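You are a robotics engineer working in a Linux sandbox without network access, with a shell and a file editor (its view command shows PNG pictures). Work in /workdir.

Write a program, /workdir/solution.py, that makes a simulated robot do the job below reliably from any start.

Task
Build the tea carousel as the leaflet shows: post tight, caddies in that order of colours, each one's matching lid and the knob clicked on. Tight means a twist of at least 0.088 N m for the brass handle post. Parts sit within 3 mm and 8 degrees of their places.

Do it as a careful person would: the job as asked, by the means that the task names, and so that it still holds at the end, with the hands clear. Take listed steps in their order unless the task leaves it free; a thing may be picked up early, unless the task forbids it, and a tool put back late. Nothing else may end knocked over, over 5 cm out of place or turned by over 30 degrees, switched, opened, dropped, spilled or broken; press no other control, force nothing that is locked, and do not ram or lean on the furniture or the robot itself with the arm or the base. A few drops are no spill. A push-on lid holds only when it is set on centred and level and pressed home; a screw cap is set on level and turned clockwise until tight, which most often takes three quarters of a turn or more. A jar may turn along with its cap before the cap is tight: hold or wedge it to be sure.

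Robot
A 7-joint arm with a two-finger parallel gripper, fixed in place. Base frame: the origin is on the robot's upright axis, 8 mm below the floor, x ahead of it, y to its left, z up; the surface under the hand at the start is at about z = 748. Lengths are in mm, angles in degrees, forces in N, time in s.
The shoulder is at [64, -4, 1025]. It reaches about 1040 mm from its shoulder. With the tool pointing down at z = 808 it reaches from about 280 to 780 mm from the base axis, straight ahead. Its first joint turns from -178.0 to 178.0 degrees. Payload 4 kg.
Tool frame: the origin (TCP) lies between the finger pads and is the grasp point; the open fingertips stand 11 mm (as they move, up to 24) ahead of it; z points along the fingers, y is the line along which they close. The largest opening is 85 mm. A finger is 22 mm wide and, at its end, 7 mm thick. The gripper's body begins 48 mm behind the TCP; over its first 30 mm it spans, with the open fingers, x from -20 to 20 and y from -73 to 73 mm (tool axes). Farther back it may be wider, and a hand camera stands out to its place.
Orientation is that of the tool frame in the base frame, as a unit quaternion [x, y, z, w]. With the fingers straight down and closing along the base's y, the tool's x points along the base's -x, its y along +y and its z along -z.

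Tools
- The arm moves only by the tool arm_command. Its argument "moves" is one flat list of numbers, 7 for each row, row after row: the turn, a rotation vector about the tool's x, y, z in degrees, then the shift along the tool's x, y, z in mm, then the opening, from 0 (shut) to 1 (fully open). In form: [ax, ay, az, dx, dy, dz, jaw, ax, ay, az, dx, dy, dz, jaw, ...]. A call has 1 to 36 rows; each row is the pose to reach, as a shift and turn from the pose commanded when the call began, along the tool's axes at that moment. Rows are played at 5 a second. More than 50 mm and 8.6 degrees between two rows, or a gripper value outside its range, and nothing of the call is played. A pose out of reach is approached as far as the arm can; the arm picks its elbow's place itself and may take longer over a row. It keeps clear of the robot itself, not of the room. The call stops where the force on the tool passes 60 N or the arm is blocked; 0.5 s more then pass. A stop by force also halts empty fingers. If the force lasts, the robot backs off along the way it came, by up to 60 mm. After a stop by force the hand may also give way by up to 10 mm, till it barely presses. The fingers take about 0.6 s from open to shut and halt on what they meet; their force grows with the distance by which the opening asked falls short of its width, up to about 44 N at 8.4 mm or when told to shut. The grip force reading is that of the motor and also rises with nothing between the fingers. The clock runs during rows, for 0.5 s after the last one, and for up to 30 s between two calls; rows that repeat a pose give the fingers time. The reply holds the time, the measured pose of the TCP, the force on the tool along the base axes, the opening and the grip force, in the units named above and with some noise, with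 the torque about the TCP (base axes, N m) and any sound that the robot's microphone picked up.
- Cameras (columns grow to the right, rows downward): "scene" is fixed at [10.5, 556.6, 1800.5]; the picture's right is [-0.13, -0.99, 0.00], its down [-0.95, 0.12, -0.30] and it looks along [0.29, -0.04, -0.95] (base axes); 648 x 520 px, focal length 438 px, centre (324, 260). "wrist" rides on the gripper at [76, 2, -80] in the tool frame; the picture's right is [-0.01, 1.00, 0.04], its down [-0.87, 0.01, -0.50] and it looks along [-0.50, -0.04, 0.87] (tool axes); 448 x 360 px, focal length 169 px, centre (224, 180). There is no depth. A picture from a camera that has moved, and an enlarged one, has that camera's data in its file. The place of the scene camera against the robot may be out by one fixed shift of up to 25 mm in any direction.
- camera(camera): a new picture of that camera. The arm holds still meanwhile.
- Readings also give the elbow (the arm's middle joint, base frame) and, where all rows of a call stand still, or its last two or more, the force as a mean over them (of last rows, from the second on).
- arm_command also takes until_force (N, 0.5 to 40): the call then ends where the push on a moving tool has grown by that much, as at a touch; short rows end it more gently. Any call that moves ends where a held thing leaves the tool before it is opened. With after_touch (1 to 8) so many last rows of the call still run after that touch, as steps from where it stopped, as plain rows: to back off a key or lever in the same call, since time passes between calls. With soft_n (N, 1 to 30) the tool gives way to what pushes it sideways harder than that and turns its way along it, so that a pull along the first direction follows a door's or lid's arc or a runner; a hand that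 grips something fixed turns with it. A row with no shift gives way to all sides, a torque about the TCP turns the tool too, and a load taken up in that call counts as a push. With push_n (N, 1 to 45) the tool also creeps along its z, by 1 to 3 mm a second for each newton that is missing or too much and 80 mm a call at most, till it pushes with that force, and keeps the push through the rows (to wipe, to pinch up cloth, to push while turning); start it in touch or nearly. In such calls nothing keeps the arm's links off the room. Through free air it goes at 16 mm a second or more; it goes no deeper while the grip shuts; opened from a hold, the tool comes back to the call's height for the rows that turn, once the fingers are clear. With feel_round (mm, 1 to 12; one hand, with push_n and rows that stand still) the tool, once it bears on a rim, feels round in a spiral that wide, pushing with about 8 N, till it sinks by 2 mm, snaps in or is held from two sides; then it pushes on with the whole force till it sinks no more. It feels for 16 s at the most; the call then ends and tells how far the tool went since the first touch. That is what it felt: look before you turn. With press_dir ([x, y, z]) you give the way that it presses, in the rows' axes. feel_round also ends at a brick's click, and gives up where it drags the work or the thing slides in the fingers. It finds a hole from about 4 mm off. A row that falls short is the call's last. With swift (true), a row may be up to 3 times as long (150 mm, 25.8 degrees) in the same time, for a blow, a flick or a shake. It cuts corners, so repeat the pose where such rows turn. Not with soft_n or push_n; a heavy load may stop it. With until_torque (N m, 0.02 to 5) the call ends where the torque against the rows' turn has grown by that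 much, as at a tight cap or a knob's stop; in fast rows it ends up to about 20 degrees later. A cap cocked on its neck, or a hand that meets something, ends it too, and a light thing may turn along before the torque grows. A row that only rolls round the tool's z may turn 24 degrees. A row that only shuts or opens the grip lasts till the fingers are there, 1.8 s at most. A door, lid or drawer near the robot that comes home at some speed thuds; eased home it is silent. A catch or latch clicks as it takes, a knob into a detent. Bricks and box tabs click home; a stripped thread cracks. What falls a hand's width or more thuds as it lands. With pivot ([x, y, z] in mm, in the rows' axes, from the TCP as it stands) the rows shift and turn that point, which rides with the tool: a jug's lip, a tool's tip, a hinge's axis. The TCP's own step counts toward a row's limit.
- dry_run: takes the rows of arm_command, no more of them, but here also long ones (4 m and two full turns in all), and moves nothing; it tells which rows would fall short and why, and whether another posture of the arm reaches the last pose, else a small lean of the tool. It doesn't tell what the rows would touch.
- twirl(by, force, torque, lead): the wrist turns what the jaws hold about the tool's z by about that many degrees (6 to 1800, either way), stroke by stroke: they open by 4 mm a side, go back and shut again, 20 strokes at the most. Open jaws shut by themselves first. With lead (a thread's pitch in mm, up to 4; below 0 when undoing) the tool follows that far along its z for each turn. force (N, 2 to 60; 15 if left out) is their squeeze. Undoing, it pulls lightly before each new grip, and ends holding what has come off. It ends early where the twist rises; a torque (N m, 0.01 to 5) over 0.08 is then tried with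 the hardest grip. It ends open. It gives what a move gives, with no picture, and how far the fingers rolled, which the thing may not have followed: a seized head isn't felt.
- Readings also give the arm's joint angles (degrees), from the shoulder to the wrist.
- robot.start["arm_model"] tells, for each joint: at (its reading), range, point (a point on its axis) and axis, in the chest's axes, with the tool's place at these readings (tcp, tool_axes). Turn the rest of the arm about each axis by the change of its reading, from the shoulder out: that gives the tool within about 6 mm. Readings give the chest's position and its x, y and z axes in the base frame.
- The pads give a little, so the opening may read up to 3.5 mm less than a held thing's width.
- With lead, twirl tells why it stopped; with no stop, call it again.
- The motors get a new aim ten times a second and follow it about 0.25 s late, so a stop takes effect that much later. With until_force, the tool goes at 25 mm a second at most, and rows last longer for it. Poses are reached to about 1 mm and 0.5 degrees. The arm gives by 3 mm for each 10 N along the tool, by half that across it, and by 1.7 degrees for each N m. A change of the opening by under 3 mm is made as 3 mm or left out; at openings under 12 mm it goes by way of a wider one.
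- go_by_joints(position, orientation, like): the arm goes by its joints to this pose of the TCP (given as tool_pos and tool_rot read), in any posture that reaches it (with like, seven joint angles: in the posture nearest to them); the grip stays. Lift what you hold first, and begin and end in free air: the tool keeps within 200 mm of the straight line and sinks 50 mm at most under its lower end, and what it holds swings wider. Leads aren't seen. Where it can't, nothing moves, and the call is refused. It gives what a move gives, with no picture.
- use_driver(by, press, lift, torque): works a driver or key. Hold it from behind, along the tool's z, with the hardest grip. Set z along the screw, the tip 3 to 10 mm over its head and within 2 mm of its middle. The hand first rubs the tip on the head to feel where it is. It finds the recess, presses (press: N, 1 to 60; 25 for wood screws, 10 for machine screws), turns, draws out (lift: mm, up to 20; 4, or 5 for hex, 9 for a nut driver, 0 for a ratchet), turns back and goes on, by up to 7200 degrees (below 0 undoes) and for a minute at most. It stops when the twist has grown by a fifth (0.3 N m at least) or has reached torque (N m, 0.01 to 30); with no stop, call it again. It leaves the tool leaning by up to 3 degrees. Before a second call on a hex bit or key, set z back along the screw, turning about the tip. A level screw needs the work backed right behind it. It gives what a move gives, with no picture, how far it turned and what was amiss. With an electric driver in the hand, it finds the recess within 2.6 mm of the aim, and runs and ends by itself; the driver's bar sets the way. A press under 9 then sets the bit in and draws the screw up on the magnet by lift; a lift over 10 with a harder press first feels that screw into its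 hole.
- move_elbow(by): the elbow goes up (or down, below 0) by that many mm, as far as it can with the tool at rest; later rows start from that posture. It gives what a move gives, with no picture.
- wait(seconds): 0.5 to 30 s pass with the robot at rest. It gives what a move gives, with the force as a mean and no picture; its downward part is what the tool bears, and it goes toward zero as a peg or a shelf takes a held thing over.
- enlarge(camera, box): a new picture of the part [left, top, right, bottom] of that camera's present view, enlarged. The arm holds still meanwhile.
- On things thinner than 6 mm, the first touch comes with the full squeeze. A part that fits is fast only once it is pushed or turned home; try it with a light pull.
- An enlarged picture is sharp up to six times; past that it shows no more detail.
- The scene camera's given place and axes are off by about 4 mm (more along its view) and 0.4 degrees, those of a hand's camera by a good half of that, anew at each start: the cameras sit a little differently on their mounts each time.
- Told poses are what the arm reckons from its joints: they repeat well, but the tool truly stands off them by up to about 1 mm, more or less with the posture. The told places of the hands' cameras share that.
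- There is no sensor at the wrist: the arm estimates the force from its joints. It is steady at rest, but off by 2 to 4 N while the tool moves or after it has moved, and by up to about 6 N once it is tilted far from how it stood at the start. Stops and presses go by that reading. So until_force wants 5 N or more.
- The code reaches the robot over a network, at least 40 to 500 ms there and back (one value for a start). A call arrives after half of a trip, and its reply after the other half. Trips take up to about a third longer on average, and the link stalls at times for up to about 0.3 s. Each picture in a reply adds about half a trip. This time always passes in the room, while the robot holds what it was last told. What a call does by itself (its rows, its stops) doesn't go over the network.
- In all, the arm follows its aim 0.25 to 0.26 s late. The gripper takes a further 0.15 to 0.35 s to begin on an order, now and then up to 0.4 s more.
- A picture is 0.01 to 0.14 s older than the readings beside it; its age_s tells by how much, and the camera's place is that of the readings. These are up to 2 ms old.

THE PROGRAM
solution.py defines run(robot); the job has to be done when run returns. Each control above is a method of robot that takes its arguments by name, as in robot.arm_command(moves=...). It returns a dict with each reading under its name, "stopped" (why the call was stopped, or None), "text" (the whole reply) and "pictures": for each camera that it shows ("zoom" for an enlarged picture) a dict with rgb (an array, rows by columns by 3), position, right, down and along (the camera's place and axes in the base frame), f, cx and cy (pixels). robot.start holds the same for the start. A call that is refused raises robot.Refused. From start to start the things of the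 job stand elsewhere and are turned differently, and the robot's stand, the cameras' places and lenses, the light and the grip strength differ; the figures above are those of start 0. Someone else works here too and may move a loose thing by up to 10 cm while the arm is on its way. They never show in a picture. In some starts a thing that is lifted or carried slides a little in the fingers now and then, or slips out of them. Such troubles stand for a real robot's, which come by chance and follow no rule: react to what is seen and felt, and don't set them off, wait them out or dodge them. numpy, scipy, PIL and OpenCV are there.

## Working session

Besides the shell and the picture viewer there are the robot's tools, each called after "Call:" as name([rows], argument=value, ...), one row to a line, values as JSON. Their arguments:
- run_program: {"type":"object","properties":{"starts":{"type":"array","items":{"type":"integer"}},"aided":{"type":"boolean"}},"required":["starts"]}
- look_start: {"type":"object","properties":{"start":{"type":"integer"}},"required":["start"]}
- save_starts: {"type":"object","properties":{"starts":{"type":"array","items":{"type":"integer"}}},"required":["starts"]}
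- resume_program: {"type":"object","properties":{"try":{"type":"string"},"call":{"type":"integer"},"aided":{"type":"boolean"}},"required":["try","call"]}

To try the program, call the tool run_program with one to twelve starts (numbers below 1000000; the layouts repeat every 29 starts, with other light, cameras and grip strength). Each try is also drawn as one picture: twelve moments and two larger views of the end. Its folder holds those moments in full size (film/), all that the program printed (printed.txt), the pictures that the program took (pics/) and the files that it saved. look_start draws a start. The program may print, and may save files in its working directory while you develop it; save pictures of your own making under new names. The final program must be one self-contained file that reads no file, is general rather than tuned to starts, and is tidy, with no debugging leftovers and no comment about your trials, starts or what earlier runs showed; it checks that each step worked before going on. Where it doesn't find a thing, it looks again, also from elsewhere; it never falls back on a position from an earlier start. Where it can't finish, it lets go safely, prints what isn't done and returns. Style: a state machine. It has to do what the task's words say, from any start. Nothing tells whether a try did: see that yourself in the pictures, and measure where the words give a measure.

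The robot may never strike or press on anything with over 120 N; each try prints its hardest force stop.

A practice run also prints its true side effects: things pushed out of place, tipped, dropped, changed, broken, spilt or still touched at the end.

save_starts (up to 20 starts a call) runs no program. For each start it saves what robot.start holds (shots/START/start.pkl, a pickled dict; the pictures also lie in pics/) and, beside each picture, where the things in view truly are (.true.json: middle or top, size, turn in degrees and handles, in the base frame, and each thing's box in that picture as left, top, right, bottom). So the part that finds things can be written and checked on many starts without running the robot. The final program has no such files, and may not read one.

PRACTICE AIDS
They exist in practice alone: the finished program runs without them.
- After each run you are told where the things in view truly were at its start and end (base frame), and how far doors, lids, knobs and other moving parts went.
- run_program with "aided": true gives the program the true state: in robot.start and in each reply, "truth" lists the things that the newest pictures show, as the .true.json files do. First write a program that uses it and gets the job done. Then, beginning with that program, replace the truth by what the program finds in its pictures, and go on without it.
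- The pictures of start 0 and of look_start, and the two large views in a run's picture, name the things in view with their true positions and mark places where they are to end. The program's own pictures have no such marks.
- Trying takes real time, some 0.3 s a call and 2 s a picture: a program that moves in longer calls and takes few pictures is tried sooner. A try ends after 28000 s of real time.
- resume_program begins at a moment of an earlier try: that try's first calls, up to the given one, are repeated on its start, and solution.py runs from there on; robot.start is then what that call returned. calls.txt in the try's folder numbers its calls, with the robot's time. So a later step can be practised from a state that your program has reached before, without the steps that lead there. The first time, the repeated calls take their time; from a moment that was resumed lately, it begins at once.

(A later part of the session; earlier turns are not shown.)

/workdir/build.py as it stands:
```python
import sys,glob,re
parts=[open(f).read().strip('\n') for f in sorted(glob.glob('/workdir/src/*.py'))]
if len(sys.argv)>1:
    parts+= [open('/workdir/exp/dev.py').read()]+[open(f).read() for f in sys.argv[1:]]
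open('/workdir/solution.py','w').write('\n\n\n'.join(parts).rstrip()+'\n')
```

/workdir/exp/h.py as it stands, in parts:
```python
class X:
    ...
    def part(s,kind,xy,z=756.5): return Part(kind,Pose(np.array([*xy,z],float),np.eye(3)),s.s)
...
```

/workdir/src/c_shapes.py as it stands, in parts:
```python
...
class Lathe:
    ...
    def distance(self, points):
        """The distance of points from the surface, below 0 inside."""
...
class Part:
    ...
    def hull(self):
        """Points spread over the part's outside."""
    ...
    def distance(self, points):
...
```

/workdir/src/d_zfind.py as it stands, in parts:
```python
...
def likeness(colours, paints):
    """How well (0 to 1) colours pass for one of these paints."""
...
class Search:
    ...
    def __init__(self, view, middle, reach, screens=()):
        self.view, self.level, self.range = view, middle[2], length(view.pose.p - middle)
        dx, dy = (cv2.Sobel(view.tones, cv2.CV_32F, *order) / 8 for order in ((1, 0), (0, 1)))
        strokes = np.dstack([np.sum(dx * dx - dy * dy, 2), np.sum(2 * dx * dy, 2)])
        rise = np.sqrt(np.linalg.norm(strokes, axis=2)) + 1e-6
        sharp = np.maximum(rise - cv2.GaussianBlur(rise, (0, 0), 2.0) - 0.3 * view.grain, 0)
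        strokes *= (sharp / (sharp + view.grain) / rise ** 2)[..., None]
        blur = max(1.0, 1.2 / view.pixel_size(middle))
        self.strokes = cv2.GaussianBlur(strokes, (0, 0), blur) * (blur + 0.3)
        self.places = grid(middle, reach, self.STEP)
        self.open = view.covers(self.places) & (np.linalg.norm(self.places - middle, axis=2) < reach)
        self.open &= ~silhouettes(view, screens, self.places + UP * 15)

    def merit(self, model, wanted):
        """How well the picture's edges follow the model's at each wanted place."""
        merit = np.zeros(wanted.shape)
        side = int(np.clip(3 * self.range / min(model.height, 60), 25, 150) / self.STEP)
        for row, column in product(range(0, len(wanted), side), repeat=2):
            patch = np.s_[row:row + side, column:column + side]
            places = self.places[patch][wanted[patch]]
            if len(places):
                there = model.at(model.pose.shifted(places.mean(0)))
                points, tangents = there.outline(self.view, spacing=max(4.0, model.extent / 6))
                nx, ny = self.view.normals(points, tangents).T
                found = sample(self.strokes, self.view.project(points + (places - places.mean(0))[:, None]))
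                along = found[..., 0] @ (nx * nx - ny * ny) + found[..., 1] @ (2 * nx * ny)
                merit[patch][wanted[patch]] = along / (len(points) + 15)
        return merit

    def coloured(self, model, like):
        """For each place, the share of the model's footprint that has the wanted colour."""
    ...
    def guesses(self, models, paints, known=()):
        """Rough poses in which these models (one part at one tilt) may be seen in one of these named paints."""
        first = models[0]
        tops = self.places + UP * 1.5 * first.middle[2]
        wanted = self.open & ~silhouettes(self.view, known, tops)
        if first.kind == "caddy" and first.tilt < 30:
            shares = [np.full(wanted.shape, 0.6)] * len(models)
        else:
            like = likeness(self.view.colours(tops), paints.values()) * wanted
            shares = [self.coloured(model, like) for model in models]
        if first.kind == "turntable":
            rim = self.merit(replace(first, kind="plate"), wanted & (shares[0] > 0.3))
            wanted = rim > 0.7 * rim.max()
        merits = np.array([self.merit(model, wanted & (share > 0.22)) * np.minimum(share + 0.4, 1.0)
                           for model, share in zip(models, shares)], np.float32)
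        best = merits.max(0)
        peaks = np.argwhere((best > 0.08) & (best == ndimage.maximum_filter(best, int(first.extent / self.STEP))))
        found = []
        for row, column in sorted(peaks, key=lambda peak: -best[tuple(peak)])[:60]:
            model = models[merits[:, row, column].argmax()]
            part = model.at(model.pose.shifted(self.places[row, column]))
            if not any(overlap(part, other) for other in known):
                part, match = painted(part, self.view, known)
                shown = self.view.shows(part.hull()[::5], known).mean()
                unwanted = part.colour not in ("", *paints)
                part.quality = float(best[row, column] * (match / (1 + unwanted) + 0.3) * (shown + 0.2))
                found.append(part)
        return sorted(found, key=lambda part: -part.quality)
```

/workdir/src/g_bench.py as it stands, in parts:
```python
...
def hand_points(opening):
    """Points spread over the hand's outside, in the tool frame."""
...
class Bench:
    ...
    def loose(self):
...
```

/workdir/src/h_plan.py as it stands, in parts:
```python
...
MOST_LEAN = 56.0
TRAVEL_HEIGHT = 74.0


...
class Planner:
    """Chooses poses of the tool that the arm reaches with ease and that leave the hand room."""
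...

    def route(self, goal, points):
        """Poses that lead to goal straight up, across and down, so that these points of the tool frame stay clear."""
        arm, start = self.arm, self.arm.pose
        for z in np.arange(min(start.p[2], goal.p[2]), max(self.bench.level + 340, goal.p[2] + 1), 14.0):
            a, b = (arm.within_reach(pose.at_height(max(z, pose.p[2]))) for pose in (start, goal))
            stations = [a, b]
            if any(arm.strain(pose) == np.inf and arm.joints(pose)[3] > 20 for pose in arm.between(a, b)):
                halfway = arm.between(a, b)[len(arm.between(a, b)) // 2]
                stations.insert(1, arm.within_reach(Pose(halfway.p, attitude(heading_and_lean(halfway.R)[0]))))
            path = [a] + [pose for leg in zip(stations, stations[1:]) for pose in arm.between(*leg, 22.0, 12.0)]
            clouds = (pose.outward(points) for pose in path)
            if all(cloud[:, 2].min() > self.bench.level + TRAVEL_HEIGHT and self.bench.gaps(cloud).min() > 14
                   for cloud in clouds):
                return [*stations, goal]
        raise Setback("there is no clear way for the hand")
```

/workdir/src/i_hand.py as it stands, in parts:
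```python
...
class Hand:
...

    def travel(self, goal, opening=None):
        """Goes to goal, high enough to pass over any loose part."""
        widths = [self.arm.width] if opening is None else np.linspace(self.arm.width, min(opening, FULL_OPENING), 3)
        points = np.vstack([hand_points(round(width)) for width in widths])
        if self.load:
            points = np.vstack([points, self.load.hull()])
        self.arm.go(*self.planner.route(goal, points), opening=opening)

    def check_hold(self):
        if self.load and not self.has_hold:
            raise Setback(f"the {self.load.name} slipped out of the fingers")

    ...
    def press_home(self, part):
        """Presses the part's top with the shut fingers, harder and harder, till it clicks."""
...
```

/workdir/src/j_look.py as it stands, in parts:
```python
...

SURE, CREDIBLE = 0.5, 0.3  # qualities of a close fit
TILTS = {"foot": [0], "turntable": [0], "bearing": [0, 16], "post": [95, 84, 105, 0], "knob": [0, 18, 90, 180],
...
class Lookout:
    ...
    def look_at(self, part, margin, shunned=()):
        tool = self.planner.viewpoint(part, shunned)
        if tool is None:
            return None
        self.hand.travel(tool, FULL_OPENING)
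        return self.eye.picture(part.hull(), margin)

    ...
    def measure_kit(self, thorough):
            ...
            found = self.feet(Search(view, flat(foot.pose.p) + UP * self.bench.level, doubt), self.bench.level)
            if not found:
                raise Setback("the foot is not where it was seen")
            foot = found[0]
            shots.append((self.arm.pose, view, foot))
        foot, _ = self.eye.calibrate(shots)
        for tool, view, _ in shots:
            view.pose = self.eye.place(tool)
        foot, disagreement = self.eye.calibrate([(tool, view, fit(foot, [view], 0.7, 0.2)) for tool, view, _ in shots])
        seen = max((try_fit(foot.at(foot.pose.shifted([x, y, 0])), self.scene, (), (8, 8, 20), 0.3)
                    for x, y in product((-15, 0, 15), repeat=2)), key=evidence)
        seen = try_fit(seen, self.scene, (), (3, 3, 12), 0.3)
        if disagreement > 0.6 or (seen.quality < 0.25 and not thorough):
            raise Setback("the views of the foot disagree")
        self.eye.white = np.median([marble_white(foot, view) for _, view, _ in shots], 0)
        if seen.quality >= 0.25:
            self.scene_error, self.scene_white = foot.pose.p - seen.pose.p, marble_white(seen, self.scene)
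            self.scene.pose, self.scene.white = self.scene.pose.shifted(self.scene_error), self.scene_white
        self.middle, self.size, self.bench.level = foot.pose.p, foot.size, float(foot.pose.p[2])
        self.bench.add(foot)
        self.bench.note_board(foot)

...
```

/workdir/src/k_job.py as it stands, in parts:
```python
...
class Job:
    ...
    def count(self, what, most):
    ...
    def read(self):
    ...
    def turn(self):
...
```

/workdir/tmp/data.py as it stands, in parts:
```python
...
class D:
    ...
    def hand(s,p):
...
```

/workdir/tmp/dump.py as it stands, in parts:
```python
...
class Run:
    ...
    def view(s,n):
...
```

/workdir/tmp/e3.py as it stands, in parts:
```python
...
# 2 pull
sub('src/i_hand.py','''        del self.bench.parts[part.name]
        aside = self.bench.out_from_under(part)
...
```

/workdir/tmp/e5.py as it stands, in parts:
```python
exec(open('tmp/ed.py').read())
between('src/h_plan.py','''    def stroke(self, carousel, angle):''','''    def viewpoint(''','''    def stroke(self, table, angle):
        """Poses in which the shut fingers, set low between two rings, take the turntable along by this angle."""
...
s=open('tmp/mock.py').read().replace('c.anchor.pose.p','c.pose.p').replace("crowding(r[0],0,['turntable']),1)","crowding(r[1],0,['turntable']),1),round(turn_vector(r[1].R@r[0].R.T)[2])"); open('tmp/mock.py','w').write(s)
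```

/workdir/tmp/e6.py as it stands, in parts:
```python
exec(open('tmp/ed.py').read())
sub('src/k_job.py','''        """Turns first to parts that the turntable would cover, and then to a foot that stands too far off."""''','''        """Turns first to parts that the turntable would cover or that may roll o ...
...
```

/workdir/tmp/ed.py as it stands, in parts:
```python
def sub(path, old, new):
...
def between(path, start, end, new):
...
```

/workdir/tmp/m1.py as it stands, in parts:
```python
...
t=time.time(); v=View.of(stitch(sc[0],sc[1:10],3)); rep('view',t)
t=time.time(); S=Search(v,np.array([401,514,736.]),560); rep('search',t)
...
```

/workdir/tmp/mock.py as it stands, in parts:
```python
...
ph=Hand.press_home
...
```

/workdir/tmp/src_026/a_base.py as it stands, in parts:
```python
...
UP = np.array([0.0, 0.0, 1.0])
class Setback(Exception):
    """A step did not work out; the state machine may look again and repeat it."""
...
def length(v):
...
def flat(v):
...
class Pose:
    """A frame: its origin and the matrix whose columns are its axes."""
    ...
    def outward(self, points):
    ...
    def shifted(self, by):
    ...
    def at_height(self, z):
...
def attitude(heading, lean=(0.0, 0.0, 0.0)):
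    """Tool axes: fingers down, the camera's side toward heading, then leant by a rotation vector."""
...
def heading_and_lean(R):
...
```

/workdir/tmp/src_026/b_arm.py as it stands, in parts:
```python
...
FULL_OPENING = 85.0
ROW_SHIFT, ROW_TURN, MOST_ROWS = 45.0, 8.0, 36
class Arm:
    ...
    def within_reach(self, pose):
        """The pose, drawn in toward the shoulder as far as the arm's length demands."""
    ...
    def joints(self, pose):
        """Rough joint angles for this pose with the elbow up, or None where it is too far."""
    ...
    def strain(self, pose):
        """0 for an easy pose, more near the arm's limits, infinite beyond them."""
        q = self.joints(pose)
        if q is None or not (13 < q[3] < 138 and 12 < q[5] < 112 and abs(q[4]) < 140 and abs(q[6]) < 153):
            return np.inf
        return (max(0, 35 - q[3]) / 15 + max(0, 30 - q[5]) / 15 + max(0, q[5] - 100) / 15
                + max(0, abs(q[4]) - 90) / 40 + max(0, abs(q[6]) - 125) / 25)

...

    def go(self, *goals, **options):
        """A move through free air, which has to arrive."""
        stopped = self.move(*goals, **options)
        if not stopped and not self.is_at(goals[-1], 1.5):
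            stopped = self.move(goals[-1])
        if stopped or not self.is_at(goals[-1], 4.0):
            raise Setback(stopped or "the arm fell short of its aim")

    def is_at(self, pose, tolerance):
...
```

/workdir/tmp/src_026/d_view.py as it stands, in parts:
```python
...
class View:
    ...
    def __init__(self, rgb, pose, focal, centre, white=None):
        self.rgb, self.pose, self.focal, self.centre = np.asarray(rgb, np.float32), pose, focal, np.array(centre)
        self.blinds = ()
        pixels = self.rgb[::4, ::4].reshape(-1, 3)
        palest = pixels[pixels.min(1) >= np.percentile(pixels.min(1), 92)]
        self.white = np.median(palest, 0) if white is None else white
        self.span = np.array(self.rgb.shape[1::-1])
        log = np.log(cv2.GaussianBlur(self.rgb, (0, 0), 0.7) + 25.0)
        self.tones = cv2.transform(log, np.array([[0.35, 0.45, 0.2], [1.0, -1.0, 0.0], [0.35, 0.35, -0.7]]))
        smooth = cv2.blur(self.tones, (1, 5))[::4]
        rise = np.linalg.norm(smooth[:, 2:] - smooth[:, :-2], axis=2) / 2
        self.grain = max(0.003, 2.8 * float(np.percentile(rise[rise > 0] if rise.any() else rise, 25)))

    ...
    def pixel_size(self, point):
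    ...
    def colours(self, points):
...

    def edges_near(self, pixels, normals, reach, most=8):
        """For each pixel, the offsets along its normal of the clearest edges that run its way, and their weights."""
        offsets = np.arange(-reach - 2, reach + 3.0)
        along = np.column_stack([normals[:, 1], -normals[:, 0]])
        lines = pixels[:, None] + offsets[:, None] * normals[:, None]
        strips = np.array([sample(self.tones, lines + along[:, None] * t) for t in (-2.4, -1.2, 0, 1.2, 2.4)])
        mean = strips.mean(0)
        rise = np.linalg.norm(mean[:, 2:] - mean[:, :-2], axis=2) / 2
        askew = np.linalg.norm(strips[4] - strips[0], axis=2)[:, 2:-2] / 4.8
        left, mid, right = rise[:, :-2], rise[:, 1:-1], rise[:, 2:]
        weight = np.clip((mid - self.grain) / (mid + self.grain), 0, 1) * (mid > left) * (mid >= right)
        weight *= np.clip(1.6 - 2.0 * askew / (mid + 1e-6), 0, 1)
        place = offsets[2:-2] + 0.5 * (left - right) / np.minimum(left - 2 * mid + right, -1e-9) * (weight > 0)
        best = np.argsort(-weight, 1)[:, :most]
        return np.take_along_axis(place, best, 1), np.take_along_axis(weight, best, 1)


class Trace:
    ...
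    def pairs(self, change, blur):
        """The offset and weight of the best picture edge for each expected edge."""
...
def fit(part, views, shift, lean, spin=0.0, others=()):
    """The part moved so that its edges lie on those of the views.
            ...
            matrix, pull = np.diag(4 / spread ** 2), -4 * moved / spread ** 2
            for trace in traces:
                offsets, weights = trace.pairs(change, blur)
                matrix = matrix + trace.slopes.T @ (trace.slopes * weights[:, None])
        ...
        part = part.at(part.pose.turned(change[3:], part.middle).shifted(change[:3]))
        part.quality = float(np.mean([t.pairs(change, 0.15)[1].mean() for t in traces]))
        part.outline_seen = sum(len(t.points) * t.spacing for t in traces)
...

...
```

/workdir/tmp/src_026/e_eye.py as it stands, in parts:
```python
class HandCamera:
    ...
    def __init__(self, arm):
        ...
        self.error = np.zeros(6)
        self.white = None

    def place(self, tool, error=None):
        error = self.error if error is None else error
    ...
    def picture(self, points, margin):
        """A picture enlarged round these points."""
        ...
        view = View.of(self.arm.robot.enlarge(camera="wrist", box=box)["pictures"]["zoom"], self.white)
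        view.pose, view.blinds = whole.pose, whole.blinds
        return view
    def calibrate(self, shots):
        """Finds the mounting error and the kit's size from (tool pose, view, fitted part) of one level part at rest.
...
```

```bash
cd /workdir && cp -r src tmp/src_036 && cat tmp/ed.py && head -24 src/a_base.py && python3 - <<'E'
exec(open('tmp/ed.py').read())
import inspect
def sub2(f,a,b):
    p='/workdir/src/'+f+'.py'; s=open(p).read(); assert s.count(a)==1,(f,a,s.count(a)); open(p,'w').write(s.replace(a,b))
# memory
sub2('d_zfind','''        dx, dy = (cv2.Sobel(view.tones, cv2.CV_32F, *order) / 8 for order in ((1, 0), (0, 1)))
        strokes = np.dstack([np.sum(dx * dx - dy * dy, 2), np.sum(2 * dx * dy, 2)])
        rise = np.sqrt(np.linalg.norm(strokes, axis=2)) + 1e-6
        sharp = np.maximum(rise - cv2.GaussianBlur(rise, (0, 0), 2.0) - 0.3 * view.grain, 0)
        strokes *= (sharp / (sharp + view.grain) / rise ** 2)[..., None]
        blur = max(1.0, 1.2 / view.pixel_size(middle))
        self.strokes = cv2.GaussianBlur(strokes, (0, 0), blur) * (blur + 0.3)
''','''        blur = max(1.0, 1.2 / view.pixel_size(middle))
        self.strokes = cv2.GaussianBlur(view.strokes(), (0, 0), blur) * (blur + 0.3)
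''')
sub2('d_view','''    def edges_near(self''','''    def strokes(self):
        """For each pixel, how clear an edge runs through it (0 to 1), as a vector at twice the angle of its normal."""
        def doubled(tone):
            dx, dy = (cv2.Sobel(tone, cv2.CV_32F, *order, scale=1 / 8) for order in ((1, 0), (0, 1)))
            return np.dstack([dx * dx - dy * dy, 2 * dx * dy])

        strokes = doubled(self.tones[..., 0])
        for channel in (1, 2):
            strokes += doubled(self.tones[..., channel])
        rise = np.sqrt(np.hypot(strokes[..., 0], strokes[..., 1])) + 1e-6
        sharp = np.maximum(rise - cv2.GaussianBlur(rise, (0, 0), 2.0) - 0.3 * self.grain, 0)
        strokes *= (sharp / (sharp + self.grain) / rise ** 2)[..., None]
        return strokes

    def edges_near(self''')
sub2('d_zfind','''            shares = [np.full(wanted.shape, 0.6)] * len(models)
        else:
            like = likeness(self.view.colours(tops), paints.values()) * wanted
            shares = [self.coloured(model, like) for model in models]
        if first.kind == "turntable":
            rim = self.merit(replace(first, kind="plate"), wanted & (shares[0] > 0.3))
            wanted = rim > 0.7 * rim.max()
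        merits = np.array([self.merit(model, wanted & (share > 0.22)) * np.minimum(share + 0.4, 1.0)
                           for model, share in zip(models, shares)], np.float32)
        best = merits.max(0)
''','''            like = np.full(wanted.shape, 0.6)
        else:
            like = likeness(self.view.colours(tops), paints.values()) * wanted
        if first.kind == "turntable":
            rim = self.merit(replace(first, kind="plate"), wanted & (self.coloured(first, like) > 0.3))
            wanted = rim > 0.7 * rim.max()
        best, which = np.zeros(wanted.shape), np.zeros(wanted.shape, int)
        for index, model in enumerate(models):
            share = self.coloured(model, like)
            merit = self.merit(model, wanted & (share > 0.22)) * np.minimum(share + 0.4, 1.0)
            best, which = np.maximum(best, merit), np.where(merit > best, index, which)
''')
sub2('d_zfind','model = models[merits[:, row, column].argmax()]','model = models[which[row, column]]')
sub2('d_zfind','25, 150) / self.STEP)','25, 80) / self.STEP)')
# gain
sub2('d_view','''        self.blinds = ()
''','''        self.blinds = ()
        self.gain = 1.0  # on the quality of fits, to make up for a dull camera
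''')
sub2('d_view','np.mean([t.pairs(change, 0.15)[1].mean() for t in traces])','np.mean([t.pairs(change, 0.15)[1].mean() * t.view.gain for t in traces])')
sub2('e_eye','''        self.white = None
''','''        self.white = None
        self.gain = 1.0
''')
sub2('e_eye','view.pose, view.blinds = whole.pose, whole.blinds','view.pose, view.blinds, view.gain = whole.pose, whole.blinds, self.gain')
sub2('j_look','''SURE, CREDIBLE = 0.5, 0.3  #''','''USUAL, SURE, CREDIBLE = 0.63, 0.5, 0.3  #''')
sub2('j_look','''        foot, disagreement = self.eye.calibrate([(tool, view, fit(foot, [view], 0.7, 0.2)) for tool, view, _ in shots])
''','''        shots = [(tool, view, fit(foot, [view], 0.7, 0.2)) for tool, view, _ in shots]
        foot, disagreement = self.eye.calibrate(shots)
''')
sub2('j_look','''        if seen.quality >= 0.25:
''','''        self.eye.gain = float(np.clip(USUAL / np.mean([fitted.quality for _, _, fitted in shots]), 1.0, 1.5))
        if seen.quality >= 0.25:
''')
# viewpoints
sub2('b_arm','''        return (max(0, 35 - q[3]) / 15 + max(0, 30 - q[5]) / 15 + max(0, q[5] - 100) / 15
''','''        return (max(0, 8 - q[1]) / 8 + max(0, 35 - q[3]) / 15 + max(0, 30 - q[5]) / 15 + max(0, q[5] - 100) / 15
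''')
sub2('b_arm','''    def go(self, *goals, **options):''','''    def go(self, *goals, tolerance=4.0, **options):''')
sub2('b_arm','''self.is_at(goals[-1], 4.0)''','''self.is_at(goals[-1], tolerance)''')
sub2('j_look','''        self.hand.travel(tool, FULL_OPENING)
        return self.eye.picture(part.hull(), margin)''','''        self.hand.travel(tool, FULL_OPENING, tolerance=100.0)
        return self.eye.picture(part.hull(), margin)''')
E
export OMP_NUM_THREADS=1; python3 tmp/m1.py; cat tmp/mock.py
```

```text
def sub(path, old, new):
    path='/workdir/'+path
    s=open(path).read(); assert s.count(old)==1,(path,old,s.count(old)); open(path,'w').write(s.replace(old,new))
def between(path, start, end, new):
    path='/workdir/'+path
    s=open(path).read(); assert s.count(start)==1,(path,start,s.count(start)); a=s.index(start); b=s.index(end,a+1) if end else len(s)
    open(path,'w').write(s[:a]+new+s[b:])
"""Builds the tea carousel: a state machine that looks, grips, sets and checks part by part.

Lengths are in mm, angles in degrees, forces in N; places are in the robot's base frame.
"""
from collections import Counter, defaultdict
from copy import copy
from dataclasses import dataclass, replace
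from enum import Enum, auto
from functools import lru_cache, reduce
from itertools import product

import cv2
import numpy as np
from scipy import ndimage
from scipy.optimize import least_squares, linear_sum_assignment
from scipy.spatial.transform import Rotation

UP = np.array([0.0, 0.0, 1.0])


class Setback(Exception):
    """A step did not work out; the state machine may look again and repeat it."""


base 125
view 0.6 s peak 164 now 69 rss 293
search 0.1 s peak 161 now 100 rss 293
foot 48.9 s peak 132 now 100 rss 293
('turntable', 0, array([249., 720., 757.]), 0.875, 1) 1.5 s peak 133 now 100 rss 293
('caddy', 0, array([465., 414., 764.]), 1.006, 60) 3.3 s peak 128 now 100 rss 293
('lid', 0, array([251., 420., 743.]), 1.055, 60) 2.0 s peak 133 now 100 rss 293
('knob', 0, array([101., 552., 751.]), 0.616, 60) 1.3 s peak 133 now 100 rss 293
('post', 95, array([163., 606., 747.]), 0.248, 13) 5.1 s peak 133 now 100 rss 293
('caddy', 18, array([585., 334., 770.]), 0.752, 60) 26.6 s peak 130 now 100 rss 293
('caddy', 90, array([505., 646., 757.]), 0.939, 60) 76.8 s peak 133 now 100 rss 293
# planner/state-machine dry test: perfect arm, perfect eyes
exec(open('/workdir/tmp/data.py').read())
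import time; MOST_TRIES=2
class Ref(Exception): pass
class Robot:
    Refused=Ref
    def __init__(s,i):
        s.start=pickle.load(open(f'/workdir/shots/{i}/start.pkl','rb')); s.pose=Pose(np.array(s.start['tool_pos']),Rotation.from_quat(s.start['tool_rot']).as_matrix()); s.w=85; s.t=0; s.job=None; s.bad=0; s.want=0
    def camera(s,camera): return s.start
    def arm_command(s,moves,**k):
        m=np.reshape(moves,(-1,7)); assert len(m)<=36; last=Pose(np.zeros(3),np.eye(3))
        for r in m:
            p=Pose(r[3:6],turn(r[:3])); tv=turn_vector(last.R.T@p.R)
            if length(p.p-last.p)>50 or length(tv)>(24 if length(tv[:2])<1e-6 else 8.6): print('  !row too long',length(p.p-last.p),length(tv))
            last=p; q=s.job.arm.joints(s.pose@p)
            if q is None or not (q[3]<143 and 5<q[5]<116 and abs(q[4])<150 and abs(q[6])<170): s.bad+=1; s.why=q
        s.pose=s.pose@last; s.w=max(m[-1,6]*85,s.want if m[-1,6]==0 else 0); s.t+=len(m)*.2+.9
        q=s.job.arm.joints(s.pose)
        return {'stopped':None,'text':'','tool_pos':s.pose.p,'tool_rot':Rotation.from_matrix(s.pose.R).as_quat(),'gripper_width':s.w,'force':[0,0,0],'moment':[0,0,0],'joint angles':q if q is not None else np.zeros(7)}
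co=Hand.close_on
def close_on(s,grip,name): s.arm.robot.want=grip.width; co(s,grip,name)
Hand.close_on=close_on
lg=Hand.let_go
def let_go(s): lg(s); s.arm.robot.want=0
Hand.let_go=let_go
fd=Hand.feel_down
def feel_down(s,goal,*a): return fd(s,goal.raised(13 if s.load else 0),*a)
Hand.feel_down=feel_down
Lookout.find_held=lambda s,also=():1
def slide_on(s,seat,joint): s.arm.move(s.tool_for(seat,s.arm.pose))
Hand.slide_on=slide_on
ph=Hand.press_home
def press_home(s,p,m): ph(s,p,m); s.arm.clicked=True
Hand.press_home=press_home
ti=Hand.tighten
Hand.tighten=lambda s,p:ti(s,p)+.3
Lookout.glance=lambda s,p,*a:p
Lookout.refit=lambda s,p,*a:p
HandCamera.picture=lambda s,*a:1
def follow(s,c): assert s.look_at(c.anchor,1); c.follow(c.anchor)
Lookout.follow=follow
def register(s,p):
    if not s.look_at(p,1): print('  !no viewpoint',p.name)
    s.bench.add(p); s.bench.note_board(p)
Lookout.register=register
Job.is_seated=lambda s,n:True
def tw(s): s.k=getattr(s,'k',0)+1; return s.k>4
Job.turntable_went_along=tw
pg=Job.plan_grip; tr=Planner.transfer; ld=Planner.landing; costs=[]
def transfer(s,*a,**k): r=tr(s,*a,**k); costs.append(round(r[0],1)); return r
Planner.transfer=transfer
def plan_grip(s,p):
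    costs.clear(); t=time.time(); g=pg(s,p); t=time.time()-t
    print(f"{p.colour[:3]}{p.kind[:3].upper()}{'' if p.tilt<4 else round(p.tilt)}",'/'.join(map(str,costs))+(f' l{lean_of(g.tool):.0f}' if g and lean_of(g.tool)>3 else '')+(f' {t:.0f}s' if t>6 else '')+(' aside' if s.goals else ''),end=', '); return g
Job.plan_grip=plan_grip
tu=Job.turn
def turn_(s): print('T',s.turn_needed(),end=', '); return tu(s)
Job.turn=turn_
stk=Planner.stroke
def stroke(s,c,a):
    r=stk(s,c,a); print('(',r and (round(lean_of(r[0])),round(wrap(azimuth(r[0].p-c.pose.p)-s.arm.bearing(c.pose.p))),round(wrap(heading_and_lean(r[0].R)[0]-azimuth(r[0].p-c.pose.p))),round(max(s.arm.strain(p) for p in r),1),round(s.bench.crowding(r[1],0,['turntable']),1),round(turn_vector(r[1].R@r[0].R.T)[2])),end=')'); return r
Planner.stroke=stroke
for i in map(int,sys.argv[1:]):
    T,foot,v,known=setup(i); r=Robot(i); J=r.job=Job(r); t0=time.time()
    def measure():
        L=J.lookout; L.scene=v; L.middle,L.size,J.bench.level=foot.pose.p,foot.size,foot.pose.p[2]; J.bench.add(foot); J.bench.note_board(foot)
        J.carousel=Carousel(J.bench,L.read_leaflet())
        for n,t in T.items():
            if n not in [k.name for k in known]: print('(added',n,end=') '); known.append(upright(kind_of(n),t['centre'],foot.size,n.rpartition(' ')[0]))
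        for k in known[1:]:
            if k.tilt<8 and T.get(k.name,{'tilt':0})['tilt']<4: k=k.resting(UP,flat(k.middle)+UP*(foot.pose.p[2]-8.7*(k.lowest<foot.pose.p[2]-4.5)))
            J.bench.add(k)
        for k in J.bench.others('foot'): L.register(k)
        J.bench.clutter=Clutter(v,L.middle-UP*9,[J.bench.leaflet,*J.bench.others()]); return State.CHOOSE
    J.measure=measure; J.search=lambda:State.RETIRE; Lookout.fit_carousel=None
    print('\n==',i,end=' '); J.run(); print('sim',round(r.t),'cpu',round(time.time()-t0),'bad',r.bad,r.bad and r.why is not None and r.why.round(),flush=True)
```

```bash
cd /workdir && python3 - <<'E'
exec(open('tmp/ed.py').read())
between('src/h_plan.py','    def route(self, goal, points):',None,'''    def route(self, goal, points, loaded):
        """Poses that lead to goal up, across and down, so that these points of the tool frame stay clear.

        They pass over any loose part, wherever it may have been moved; a load is carried no higher than it has to be.
        """
        arm, bench, way = self.arm, self.bench, [self.arm.pose]
        tallest = max([16.0] + [np.ptp(part.hull()[:, 2]) for part in bench.loose()]) if loaded else TALLEST

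        def is_clear(pose):
            cloud = pose.outward(points)
            gaps = [cloud[:, 2].min() - bench.level - min(tallest, TALLEST), bench.gaps(cloud).min()]
            return min(*gaps, bench.clutter.distance(cloud).min() if bench.clutter else np.inf) > CLEARANCE

        for z in np.arange(min(arm.pose.p[2], goal.p[2]), max(bench.level + 340, goal.p[2] + 1), 7.0):
            a, b = (arm.within_reach(pose.at_height(max(z, pose.p[2]))) for pose in (way[-1], goal))
            level = [a, *arm.between(a, b.at_height(a.p[2]), 22.0, 12.0)] if loaded else []
            level = list(takewhile(lambda pose: is_clear(pose) and arm.strain(pose) < np.inf, level))
            if len(level) > 4:
                way += [a, level[-2]]
                a = way[-1]
            stations = self.stations(a, b)
            path = [a] + [pose for leg in zip(stations, stations[1:]) for pose in arm.between(*leg, 22.0, 12.0)]
            if all(map(is_clear, path)):
                return [*way[1:], *stations, goal]
        raise Setback("there is no clear way for the hand")

    def stations(self, a, b):
        """From a to b, by way of an upright pose where the wrist could not follow the straight line."""
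        line = self.arm.between(a, b)
        if not any(self.arm.strain(pose) == np.inf and self.arm.joints(pose)[3] > 20 for pose in line):
            return [a, b]
        halfway = line[len(line) // 2]
        return [a, self.arm.within_reach(Pose(halfway.p, attitude(heading_and_lean(halfway.R)[0]))), b]

''')
sub('src/h_plan.py','TRAVEL_HEIGHT = 74.0\n','TALLEST = 60.0  # of the loose parts\nCLEARANCE = 14.0\n')
sub('src/a_base.py','from itertools import product','from itertools import product, takewhile')
between('src/i_hand.py','    def travel(self','    def check_hold','''    def travel(self, goal, opening=None, **options):
        """Goes to goal on a clear way, more slowly with a load."""
        widths = [self.arm.width] if opening is None else np.linspace(self.arm.width, min(opening, FULL_OPENING), 3)
        points = np.vstack([hand_points(round(width)) for width in widths])
        if self.load:
            points, options["shift"] = np.vstack([points, self.load.hull()]), ROW_SHIFT / 2
        self.arm.go(*self.planner.route(goal, points, bool(self.load)), opening=opening, **options)

''')
sub('tmp/mock.py','def press_home(s,p,m): ph(s,p,m); s.arm.clicked=True','def press_home(s,p): ph(s,p); s.arm.clicked=True')
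sub('tmp/mock.py','for i in map(int,sys.argv[1:]):','''rt=Planner.route
def route(s,goal,points,loaded):
    t=time.time(); r=rt(s,goal,points,loaded)
    if loaded: print('R['+' '.join(f'{length(flat(p.p-goal.p)):.0f}:{p.outward(points)[:,2].min()-s.bench.level:.0f}' for p in r)+f'] {time.time()-t:.1f}s')
    return r
Planner.route=route
for i in map(int,sys.argv[1:]):''')
E
export OMP_NUM_THREADS=1; timeout 550 python3 tmp/mock.py 0 2>&1 | cut -c1-230
```

```text
== 0 (added red caddy) POS91 1.2 l7 aside, R[470:75 9:77 9:77 0:77 0:35] 0.1s
BEA 3.6, R[353:74 93:74 93:88 0:99 0:99] 0.1s
TUR 2.1 l8, R[258:74 140:74 140:95 0:99 0:99] 0.1s
POS95 inf/4.5/0.9/1.1/4.2 l43 aside, R[539:74 421:72 421:79 328:73 328:80 174:71 174:78 8:80 8:80 0:81 0:35] 0.2s
POS 0.9, R[324:74 74:74 74:74 0:99 0:99] 0.1s
The post took a twist of 0.30 N m.
KNO 2.4, R[231:72 94:72 94:128 0:162 0:162] 0.2s
greCAD 2.0, R[363:72 117:72 117:135 8:135 8:135 0:135 0:64] 0.3s
T 40, ( (20, -152, 0, 0.0, 0.0, 7))yelCAD 2.1, R[226:74 134:74 134:109 8:109 8:109 0:109 0:64] 0.2s
T 60, ( (20, -172, -150, np.float64(0.6), 0.1, 12))redCAD 2.4 l8, R[447:72 181:72 181:107 131:107 131:184 28:184 28:184 3:184 0:64] 0.4s
T 60, ( (20, 128, -180, np.float64(0.7), 1.8, 7))blaCAD 2.1, R[199:109 130:109 130:179 8:179 8:179 0:179 0:64] 0.3s
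T 60, ( (20, -172, -180, np.float64(0.6), 1.8, 7))whiCAD 2.1, R[471:74 160:74 160:109 111:109 111:144 65:144 65:172 7:172 7:172 0:172 0:64] 0.3s
T 60, ( (20, -172, -180, np.float64(0.6), 1.8, 7))bluCAD 4.2/1.0/4.2 7s, R[360:30 201:30 201:107 131:107 131:177 85:177 85:184 7:184 7:184 0:184 0:64] 0.4s
T 60, ( (20, -172, -180, np.float64(0.6), 1.8, 7))greLID 5.6/3.3/3.9 l8, R[299:37 159:35 159:105 98:105 98:119 7:121 7:121 0:121 0:108] 0.3s
T 60, ( (20, -172, -180, np.float64(0.6), 1.8, 7))yelLID 4.2/1.7/4.1, R[220:30 130:30 130:107 84:107 84:114 7:114 7:114 0:114 0:108] 0.2s
T 60, ( (20, -172, -180, np.float64(0.6), 2.1, 7))redLID 4.1/1.6/4.1, R[293:32 200:32 200:109 130:109 130:172 84:172 84:179 7:179 7:179 0:179 0:108] 0.4s
T 60, ( (20, -172, -180, np.float64(0.6), 3.2, 7))blaLID 4.1/1.6/4.1, R[191:109 139:109 139:137 90:137 90:172 7:172 7:172 0:172 0:108] 0.3s
T 60, ( (20, -172, -180, np.float64(0.6), 3.2, 7))whiLID 4.4/1.9/4.1, R[305:30 173:30 173:114 126:114 126:163 74:163 74:170 8:170 8:170 0:170 0:108] 0.4s
T 60, ( (20, -172, -180, np.float64(0.6), 3.2, 7))bluLID 6.1/2.1/5.9 l15, R[173:116 126:116 126:179 9:179 9:179 0:179 0:108] 0.3s
The carousel is built.
sim 1129 cpu 88 bad 0 0
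```

```bash
cd /workdir && python3 - <<'E'
exec(open('tmp/ed.py').read())
sub('src/h_plan.py','''            stations = self.stations(a, b)
            path = [a] + [pose for leg in zip(stations, stations[1:]) for pose in arm.between(*leg, 22.0, 12.0)]
            if all(map(is_clear, path)):
                return [*way[1:], *stations, goal]
''','''            for stations in (self.direct_way(a, b), *(self.ways_round(a, b) if loaded else ())):
                path = [a] + [pose for leg in zip(stations, stations[1:]) for pose in arm.between(*leg, 22.0, 12.0)]
                if all(map(is_clear, path)):
                    return [*way[1:], *stations, goal]
''')
sub('src/h_plan.py','def stations(self, a, b):','def direct_way(self, a, b):')
s=open('src/h_plan.py').read().rstrip('\n')+'''

    def ways_round(self, a, b):
        """From a to b with a bend to one side or the other, where the arm can follow that."""
        for side in (55, -55):
            bend = b.shifted(turn(UP * side) @ flat(a.p - b.p) * 0.6)
            if max(map(self.arm.strain, self.arm.between(a, bend) + self.arm.between(bend, b))) < 2:
                yield [a, bend, b]

'''
open('src/h_plan.py','w').write(s)
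E
export OMP_NUM_THREADS=1; (timeout 550 python3 tmp/mock.py 0 8 > tmp/o1 2>&1 &  timeout 550 python3 tmp/mock.py 15 1 > tmp/o2 2>&1; wait); cat tmp/o1 tmp/o2 | sed -E 's/T -?[0-9]+, \( \(.*\)\)//' | cut -c1-170
```

```text
== 0 (added red caddy) POS91 1.2 l7 aside, R[470:75 9:77 9:77 0:77 0:35] 0.2s
BEA 3.6, R[353:74 93:74 93:74 56:99 0:99 0:99] 0.2s
TUR 2.1 l8, R[258:74 140:74 140:88 84:99 0:99 0:99] 0.3s
POS95 inf/4.5/0.9/1.1/4.2 l43 aside, R[539:74 421:72 421:79 328:73 328:80 174:71 174:78 8:80 8:80 0:81 0:35] 0.3s
POS 0.9, R[324:74 74:74 74:74 0:99 0:99] 0.2s
The post took a twist of 0.30 N m.
KNO 2.4, R[231:72 94:72 94:72 56:162 0:162 0:162] 0.2s
greCAD 2.0, R[363:72 117:72 117:72 70:72 0:72 0:64] 0.2s
yelCAD 2.1, R[226:74 134:74 134:74 80:74 0:74 0:64] 0.2s
redCAD 2.4 l8, R[447:72 181:72 181:107 131:107 131:142 79:142 0:142 0:64] 0.5s
blaCAD 2.1, R[199:109 130:109 130:172 78:172 0:172 0:64] 0.5s
whiCAD 2.1, R[471:74 160:74 160:109 111:109 111:109 66:109 0:109 0:64] 0.5s
bluCAD 4.2/1.0/4.2 8s, R[360:30 201:30 201:107 131:107 131:107 79:107 0:107 0:64] 0.5s
greLID 5.6/3.3/3.9 l8, R[298:30 179:108 0:108 0:108] 0.2s
yelLID 4.2/1.7/4.1, R[220:30 130:30 130:30 78:108 0:108 0:108] 0.1s
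redLID 4.1/1.6/4.1, R[293:32 200:32 200:109 130:109 130:123 78:123 0:123 0:108] 0.8s
blaLID 4.1/1.6/4.1, R[191:32 115:108 0:108 0:108] 0.1s
whiLID 4.4/1.9/4.1, R[305:30 173:30 173:37 104:108 0:108 0:108] 0.2s
bluLID 6.1/2.1/5.9 l15, R[173:109 104:109 0:109 0:108] 0.4s
The carousel is built.
sim 1111 cpu 91 bad 0 0

== 8 whiCAD89 2.4 l15 aside, R[621:80 9:81 9:81 0:81 0:35] 0.3s
POS95 3.4 l18 aside, R[242:78 190:75 190:82 6:84 6:84 0:85 0:35] 0.3s
yelCAD 1.0 aside, R[77:81 8:81 8:81 0:81 0:35] 0.2s
BEA 3.8, R[330:81 92:81 92:81 55:105 0:105 0:105] 0.2s
TUR 2.6 l15, R[240:81 151:80 151:94 90:105 0:105 0:105] 0.3s
POS95 inf/4.8/0.9/1.1/4.2 l42 aside, R[470:81 332:76 332:83 260:77 260:84 8:78 8:78 0:79 0:35] 0.3s
POS 0.9, R[181:81 70:81 70:81 42:105 0:105 0:105] 0.2s
The post took a twist of 0.30 N m.
KNO 2.0, R[256:79 74:79 74:79 44:173 0:173 0:173] 0.2s
redCAD89 inf/inf/1.9/3.6 l16 aside, R[552:81 394:78 394:134 343:133 343:182 31:186 31:186 5:186 0:35] 0.8s
redCAD90 inf/3.6/2.0 l45 aside, R[0:81 0:76 0:83 0:76 0:83 0:86 0:86 0:87 0:35] 0.3s
redCAD 2.0, R[206:81 29:81 29:109 0:109 0:68] 0.3s
yelCAD 2.1, R[207:81 135:81 135:116 81:116 0:116 0:68] 0.4s
greCAD 3.1 l8, R[172:81 125:80 123:192 0:193 0:68] 0.7s
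blaCAD 2.1, R[311:81 218:81 218:116 150:116 150:158 90:158 0:158 0:68] 0.6s
whiCAD90 inf/3.7/2.1 l45 aside, R[96:81 77:77 77:84 49:76 49:83 2:86 2:86 0:87 0:35] 0.4s
whiCAD 2.1, R[183:81 50:81 50:109 7:109 7:109 0:109 0:68] 0.4s
bluCAD 3.9 l7, R[485:44 200:41 200:111 131:112 131:112 78:114 0:114 0:68] 0.6s
redLID 3.5, R[411:39 205:39 205:67 123:114 0:114 0:114] 0.3s
yelLID 3.8, R[241:109 192:109 192:179 140:179 140:193 8:193 8:193 0:193 0:114] 1.0s
greLID 3.9, R[287:44 196:44 196:121 108:121 108:142 65:142 0:142 0:114] 0.9s
blaLID 3.7, R[268:39 218:39 218:116 129:116 129:165 77:165 0:165 0:114] 0.9s
whiLID11 4.1/1.8/3.7 l11, R[421:31 242:32 242:109 193:110 193:117 140:117 140:180 84:182 0:182 0:114] 0.9s
bluLID 5.3/1.5/5.3 l7, R[210:32 126:114 0:114 0:114] 0.1s
The carousel is built.
sim 1328 cpu 108 bad 0 0

== 15 POS95 1.1 aside, R[143:78 4:78 4:78 0:78 0:35] 0.2s
redCAD 1.0 aside, R[61:81 4:81 4:81 0:81 0:35] 0.2s
FOO 1.6 l8 aside, BEA 4.5/2.8/4.5 l8, R[266:81 92:81 92:81 55:112 0:112 0:112] 0.2s
TUR 3.3 l23, R[211:74 126:112 0:112 0:112] 0.2s
POS95 inf/4.1/1.2/1.1/4.1 l43 aside, R[8:81 7:79 7:86 5:79 5:93 4:79 4:86 3:78 3:85 0:82 0:82 0:83 0:35] 0.4s
POS 1.2, R[192:81 74:81 74:81 45:112 0:112 0:112] 0.2s
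The post took a twist of 0.30 N m.
KNO 2.3 l7, R[299:81 74:81 74:81 44:184 0:184 0:184] 0.2s
redCAD 1.8, R[228:81 177:81 177:130 106:130 0:130 0:72] 0.5s
yelCAD 1.8, R[446:79 180:79 180:128 131:128 131:128 79:128 0:128 0:72] 0.5s
bluCAD 1.8, R[264:81 184:81 184:123 121:123 121:123 73:123 0:123 0:72] 0.5s
blaCAD5 1.8 l5, R[157:79 20:81 20:116 0:116 0:72] 0.4s
whiCAD 3.0 l8, R[267:102 217:101 217:122 149:122 145:206 14:207 0:72] 0.7s
greCAD21 3.8 l7, R[474:45 204:46 204:109 154:109 154:116 107:117 107:117 64:121 0:121 0:72] 0.7s
redLID 3.3, R[341:46 246:46 246:46 148:122 0:122 0:122] 0.1s
yelLID 3.5, R[375:46 198:46 198:116 150:116 150:130 90:130 0:130 0:122] 0.8s
bluLID 3.5, R[361:46 224:46 224:130 153:130 153:144 92:144 0:144 0:122] 0.8s
blaLID17 5.0/2.8/3.5 l3, R[305:33 194:33 194:33 116:122 0:122 0:122] 0.2s
whiLID 4.0/2.0/3.5 l8, R[474:37 248:37 248:121 197:121 197:128 149:128 149:156 89:156 0:156 0:122] 0.8s
greLID 6.9/3.8/4.9 l22, R[164:128 29:128 29:142 0:142 0:122] 1.1s
The carousel is built.
sim 1220 cpu 81 bad 0 0

== 1 greCAD 1.0 aside, R[275:81 9:81 9:81 0:81 0:35] 0.2s
BEA 4.3/2.1/4.3 l8, R[394:81 71:80 71:80 43:109 0:109 0:109] 0.2s
TUR 1.9 l8, R[223:81 153:80 153:94 92:109 0:109 0:109] 0.3s
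POS88 inf/5.8/0.9/1.1/4.4 l36 aside, R[171:97 129:81 129:95 7:84 7:84 0:86 0:35] 0.4s
POS 0.9, R[193:81 59:81 59:81 35:109 0:109 0:109] 0.3s
The post took a twist of 0.30 N m.
KNO 2.0, R[160:81 57:81 57:95 34:179 0:179 0:179] 0.4s
greCAD 1.8, R[125:81 52:81 52:109 7:109 7:109 0:109 0:70] 0.4s
yelCAD 2.0, R[456:79 184:79 184:114 110:114 0:114 0:70] 0.5s
redCAD 1.8, R[249:81 40:81 40:109 6:109 6:109 0:109 0:70] 0.4s
blaCAD 1.8, R[108:81 45:81 45:109 6:109 6:109 0:109 0:70] 0.4s
whiCAD15 2.9, R[309:78 92:81 92:81 55:83 0:83 0:70] 0.3s
bluCAD 3.7 l8, R[326:37 172:34 172:34 103:70 0:70 0:70] 0.2s
greLID 3.9, R[430:37 226:37 226:121 155:121 155:177 93:177 0:177 0:118] 1.0s
yelLID 4.2/2.1/3.5, R[194:116 146:116 146:116 88:118 0:118 0:118] 0.5s
redLID 3.7, R[419:37 178:37 178:37 107:118 0:118 0:118] 0.2s
blaLID 3.7, R[332:37 92:37 92:79 55:118 0:118 0:118] 0.4s
whiLID 3.8, R[199:32 173:32 173:53 104:118 0:118 0:118] 0.3s
bluLID 7.2/4.3/5.1 l8 aside, R[295:30 177:35 0:35 0:35] 0.1s
bluLID 5.1/1.5/5.1 l8, R[142:32 85:118 0:118 0:118] 0.1s
The carousel is built.
sim 924 cpu 78 bad 0 0
```

```bash
cd /workdir; python3 build.py && python3 tmp/lint.py; python3 build.py exp/full.py
```

```text
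undefined run {'setback'}
2419 lines
```

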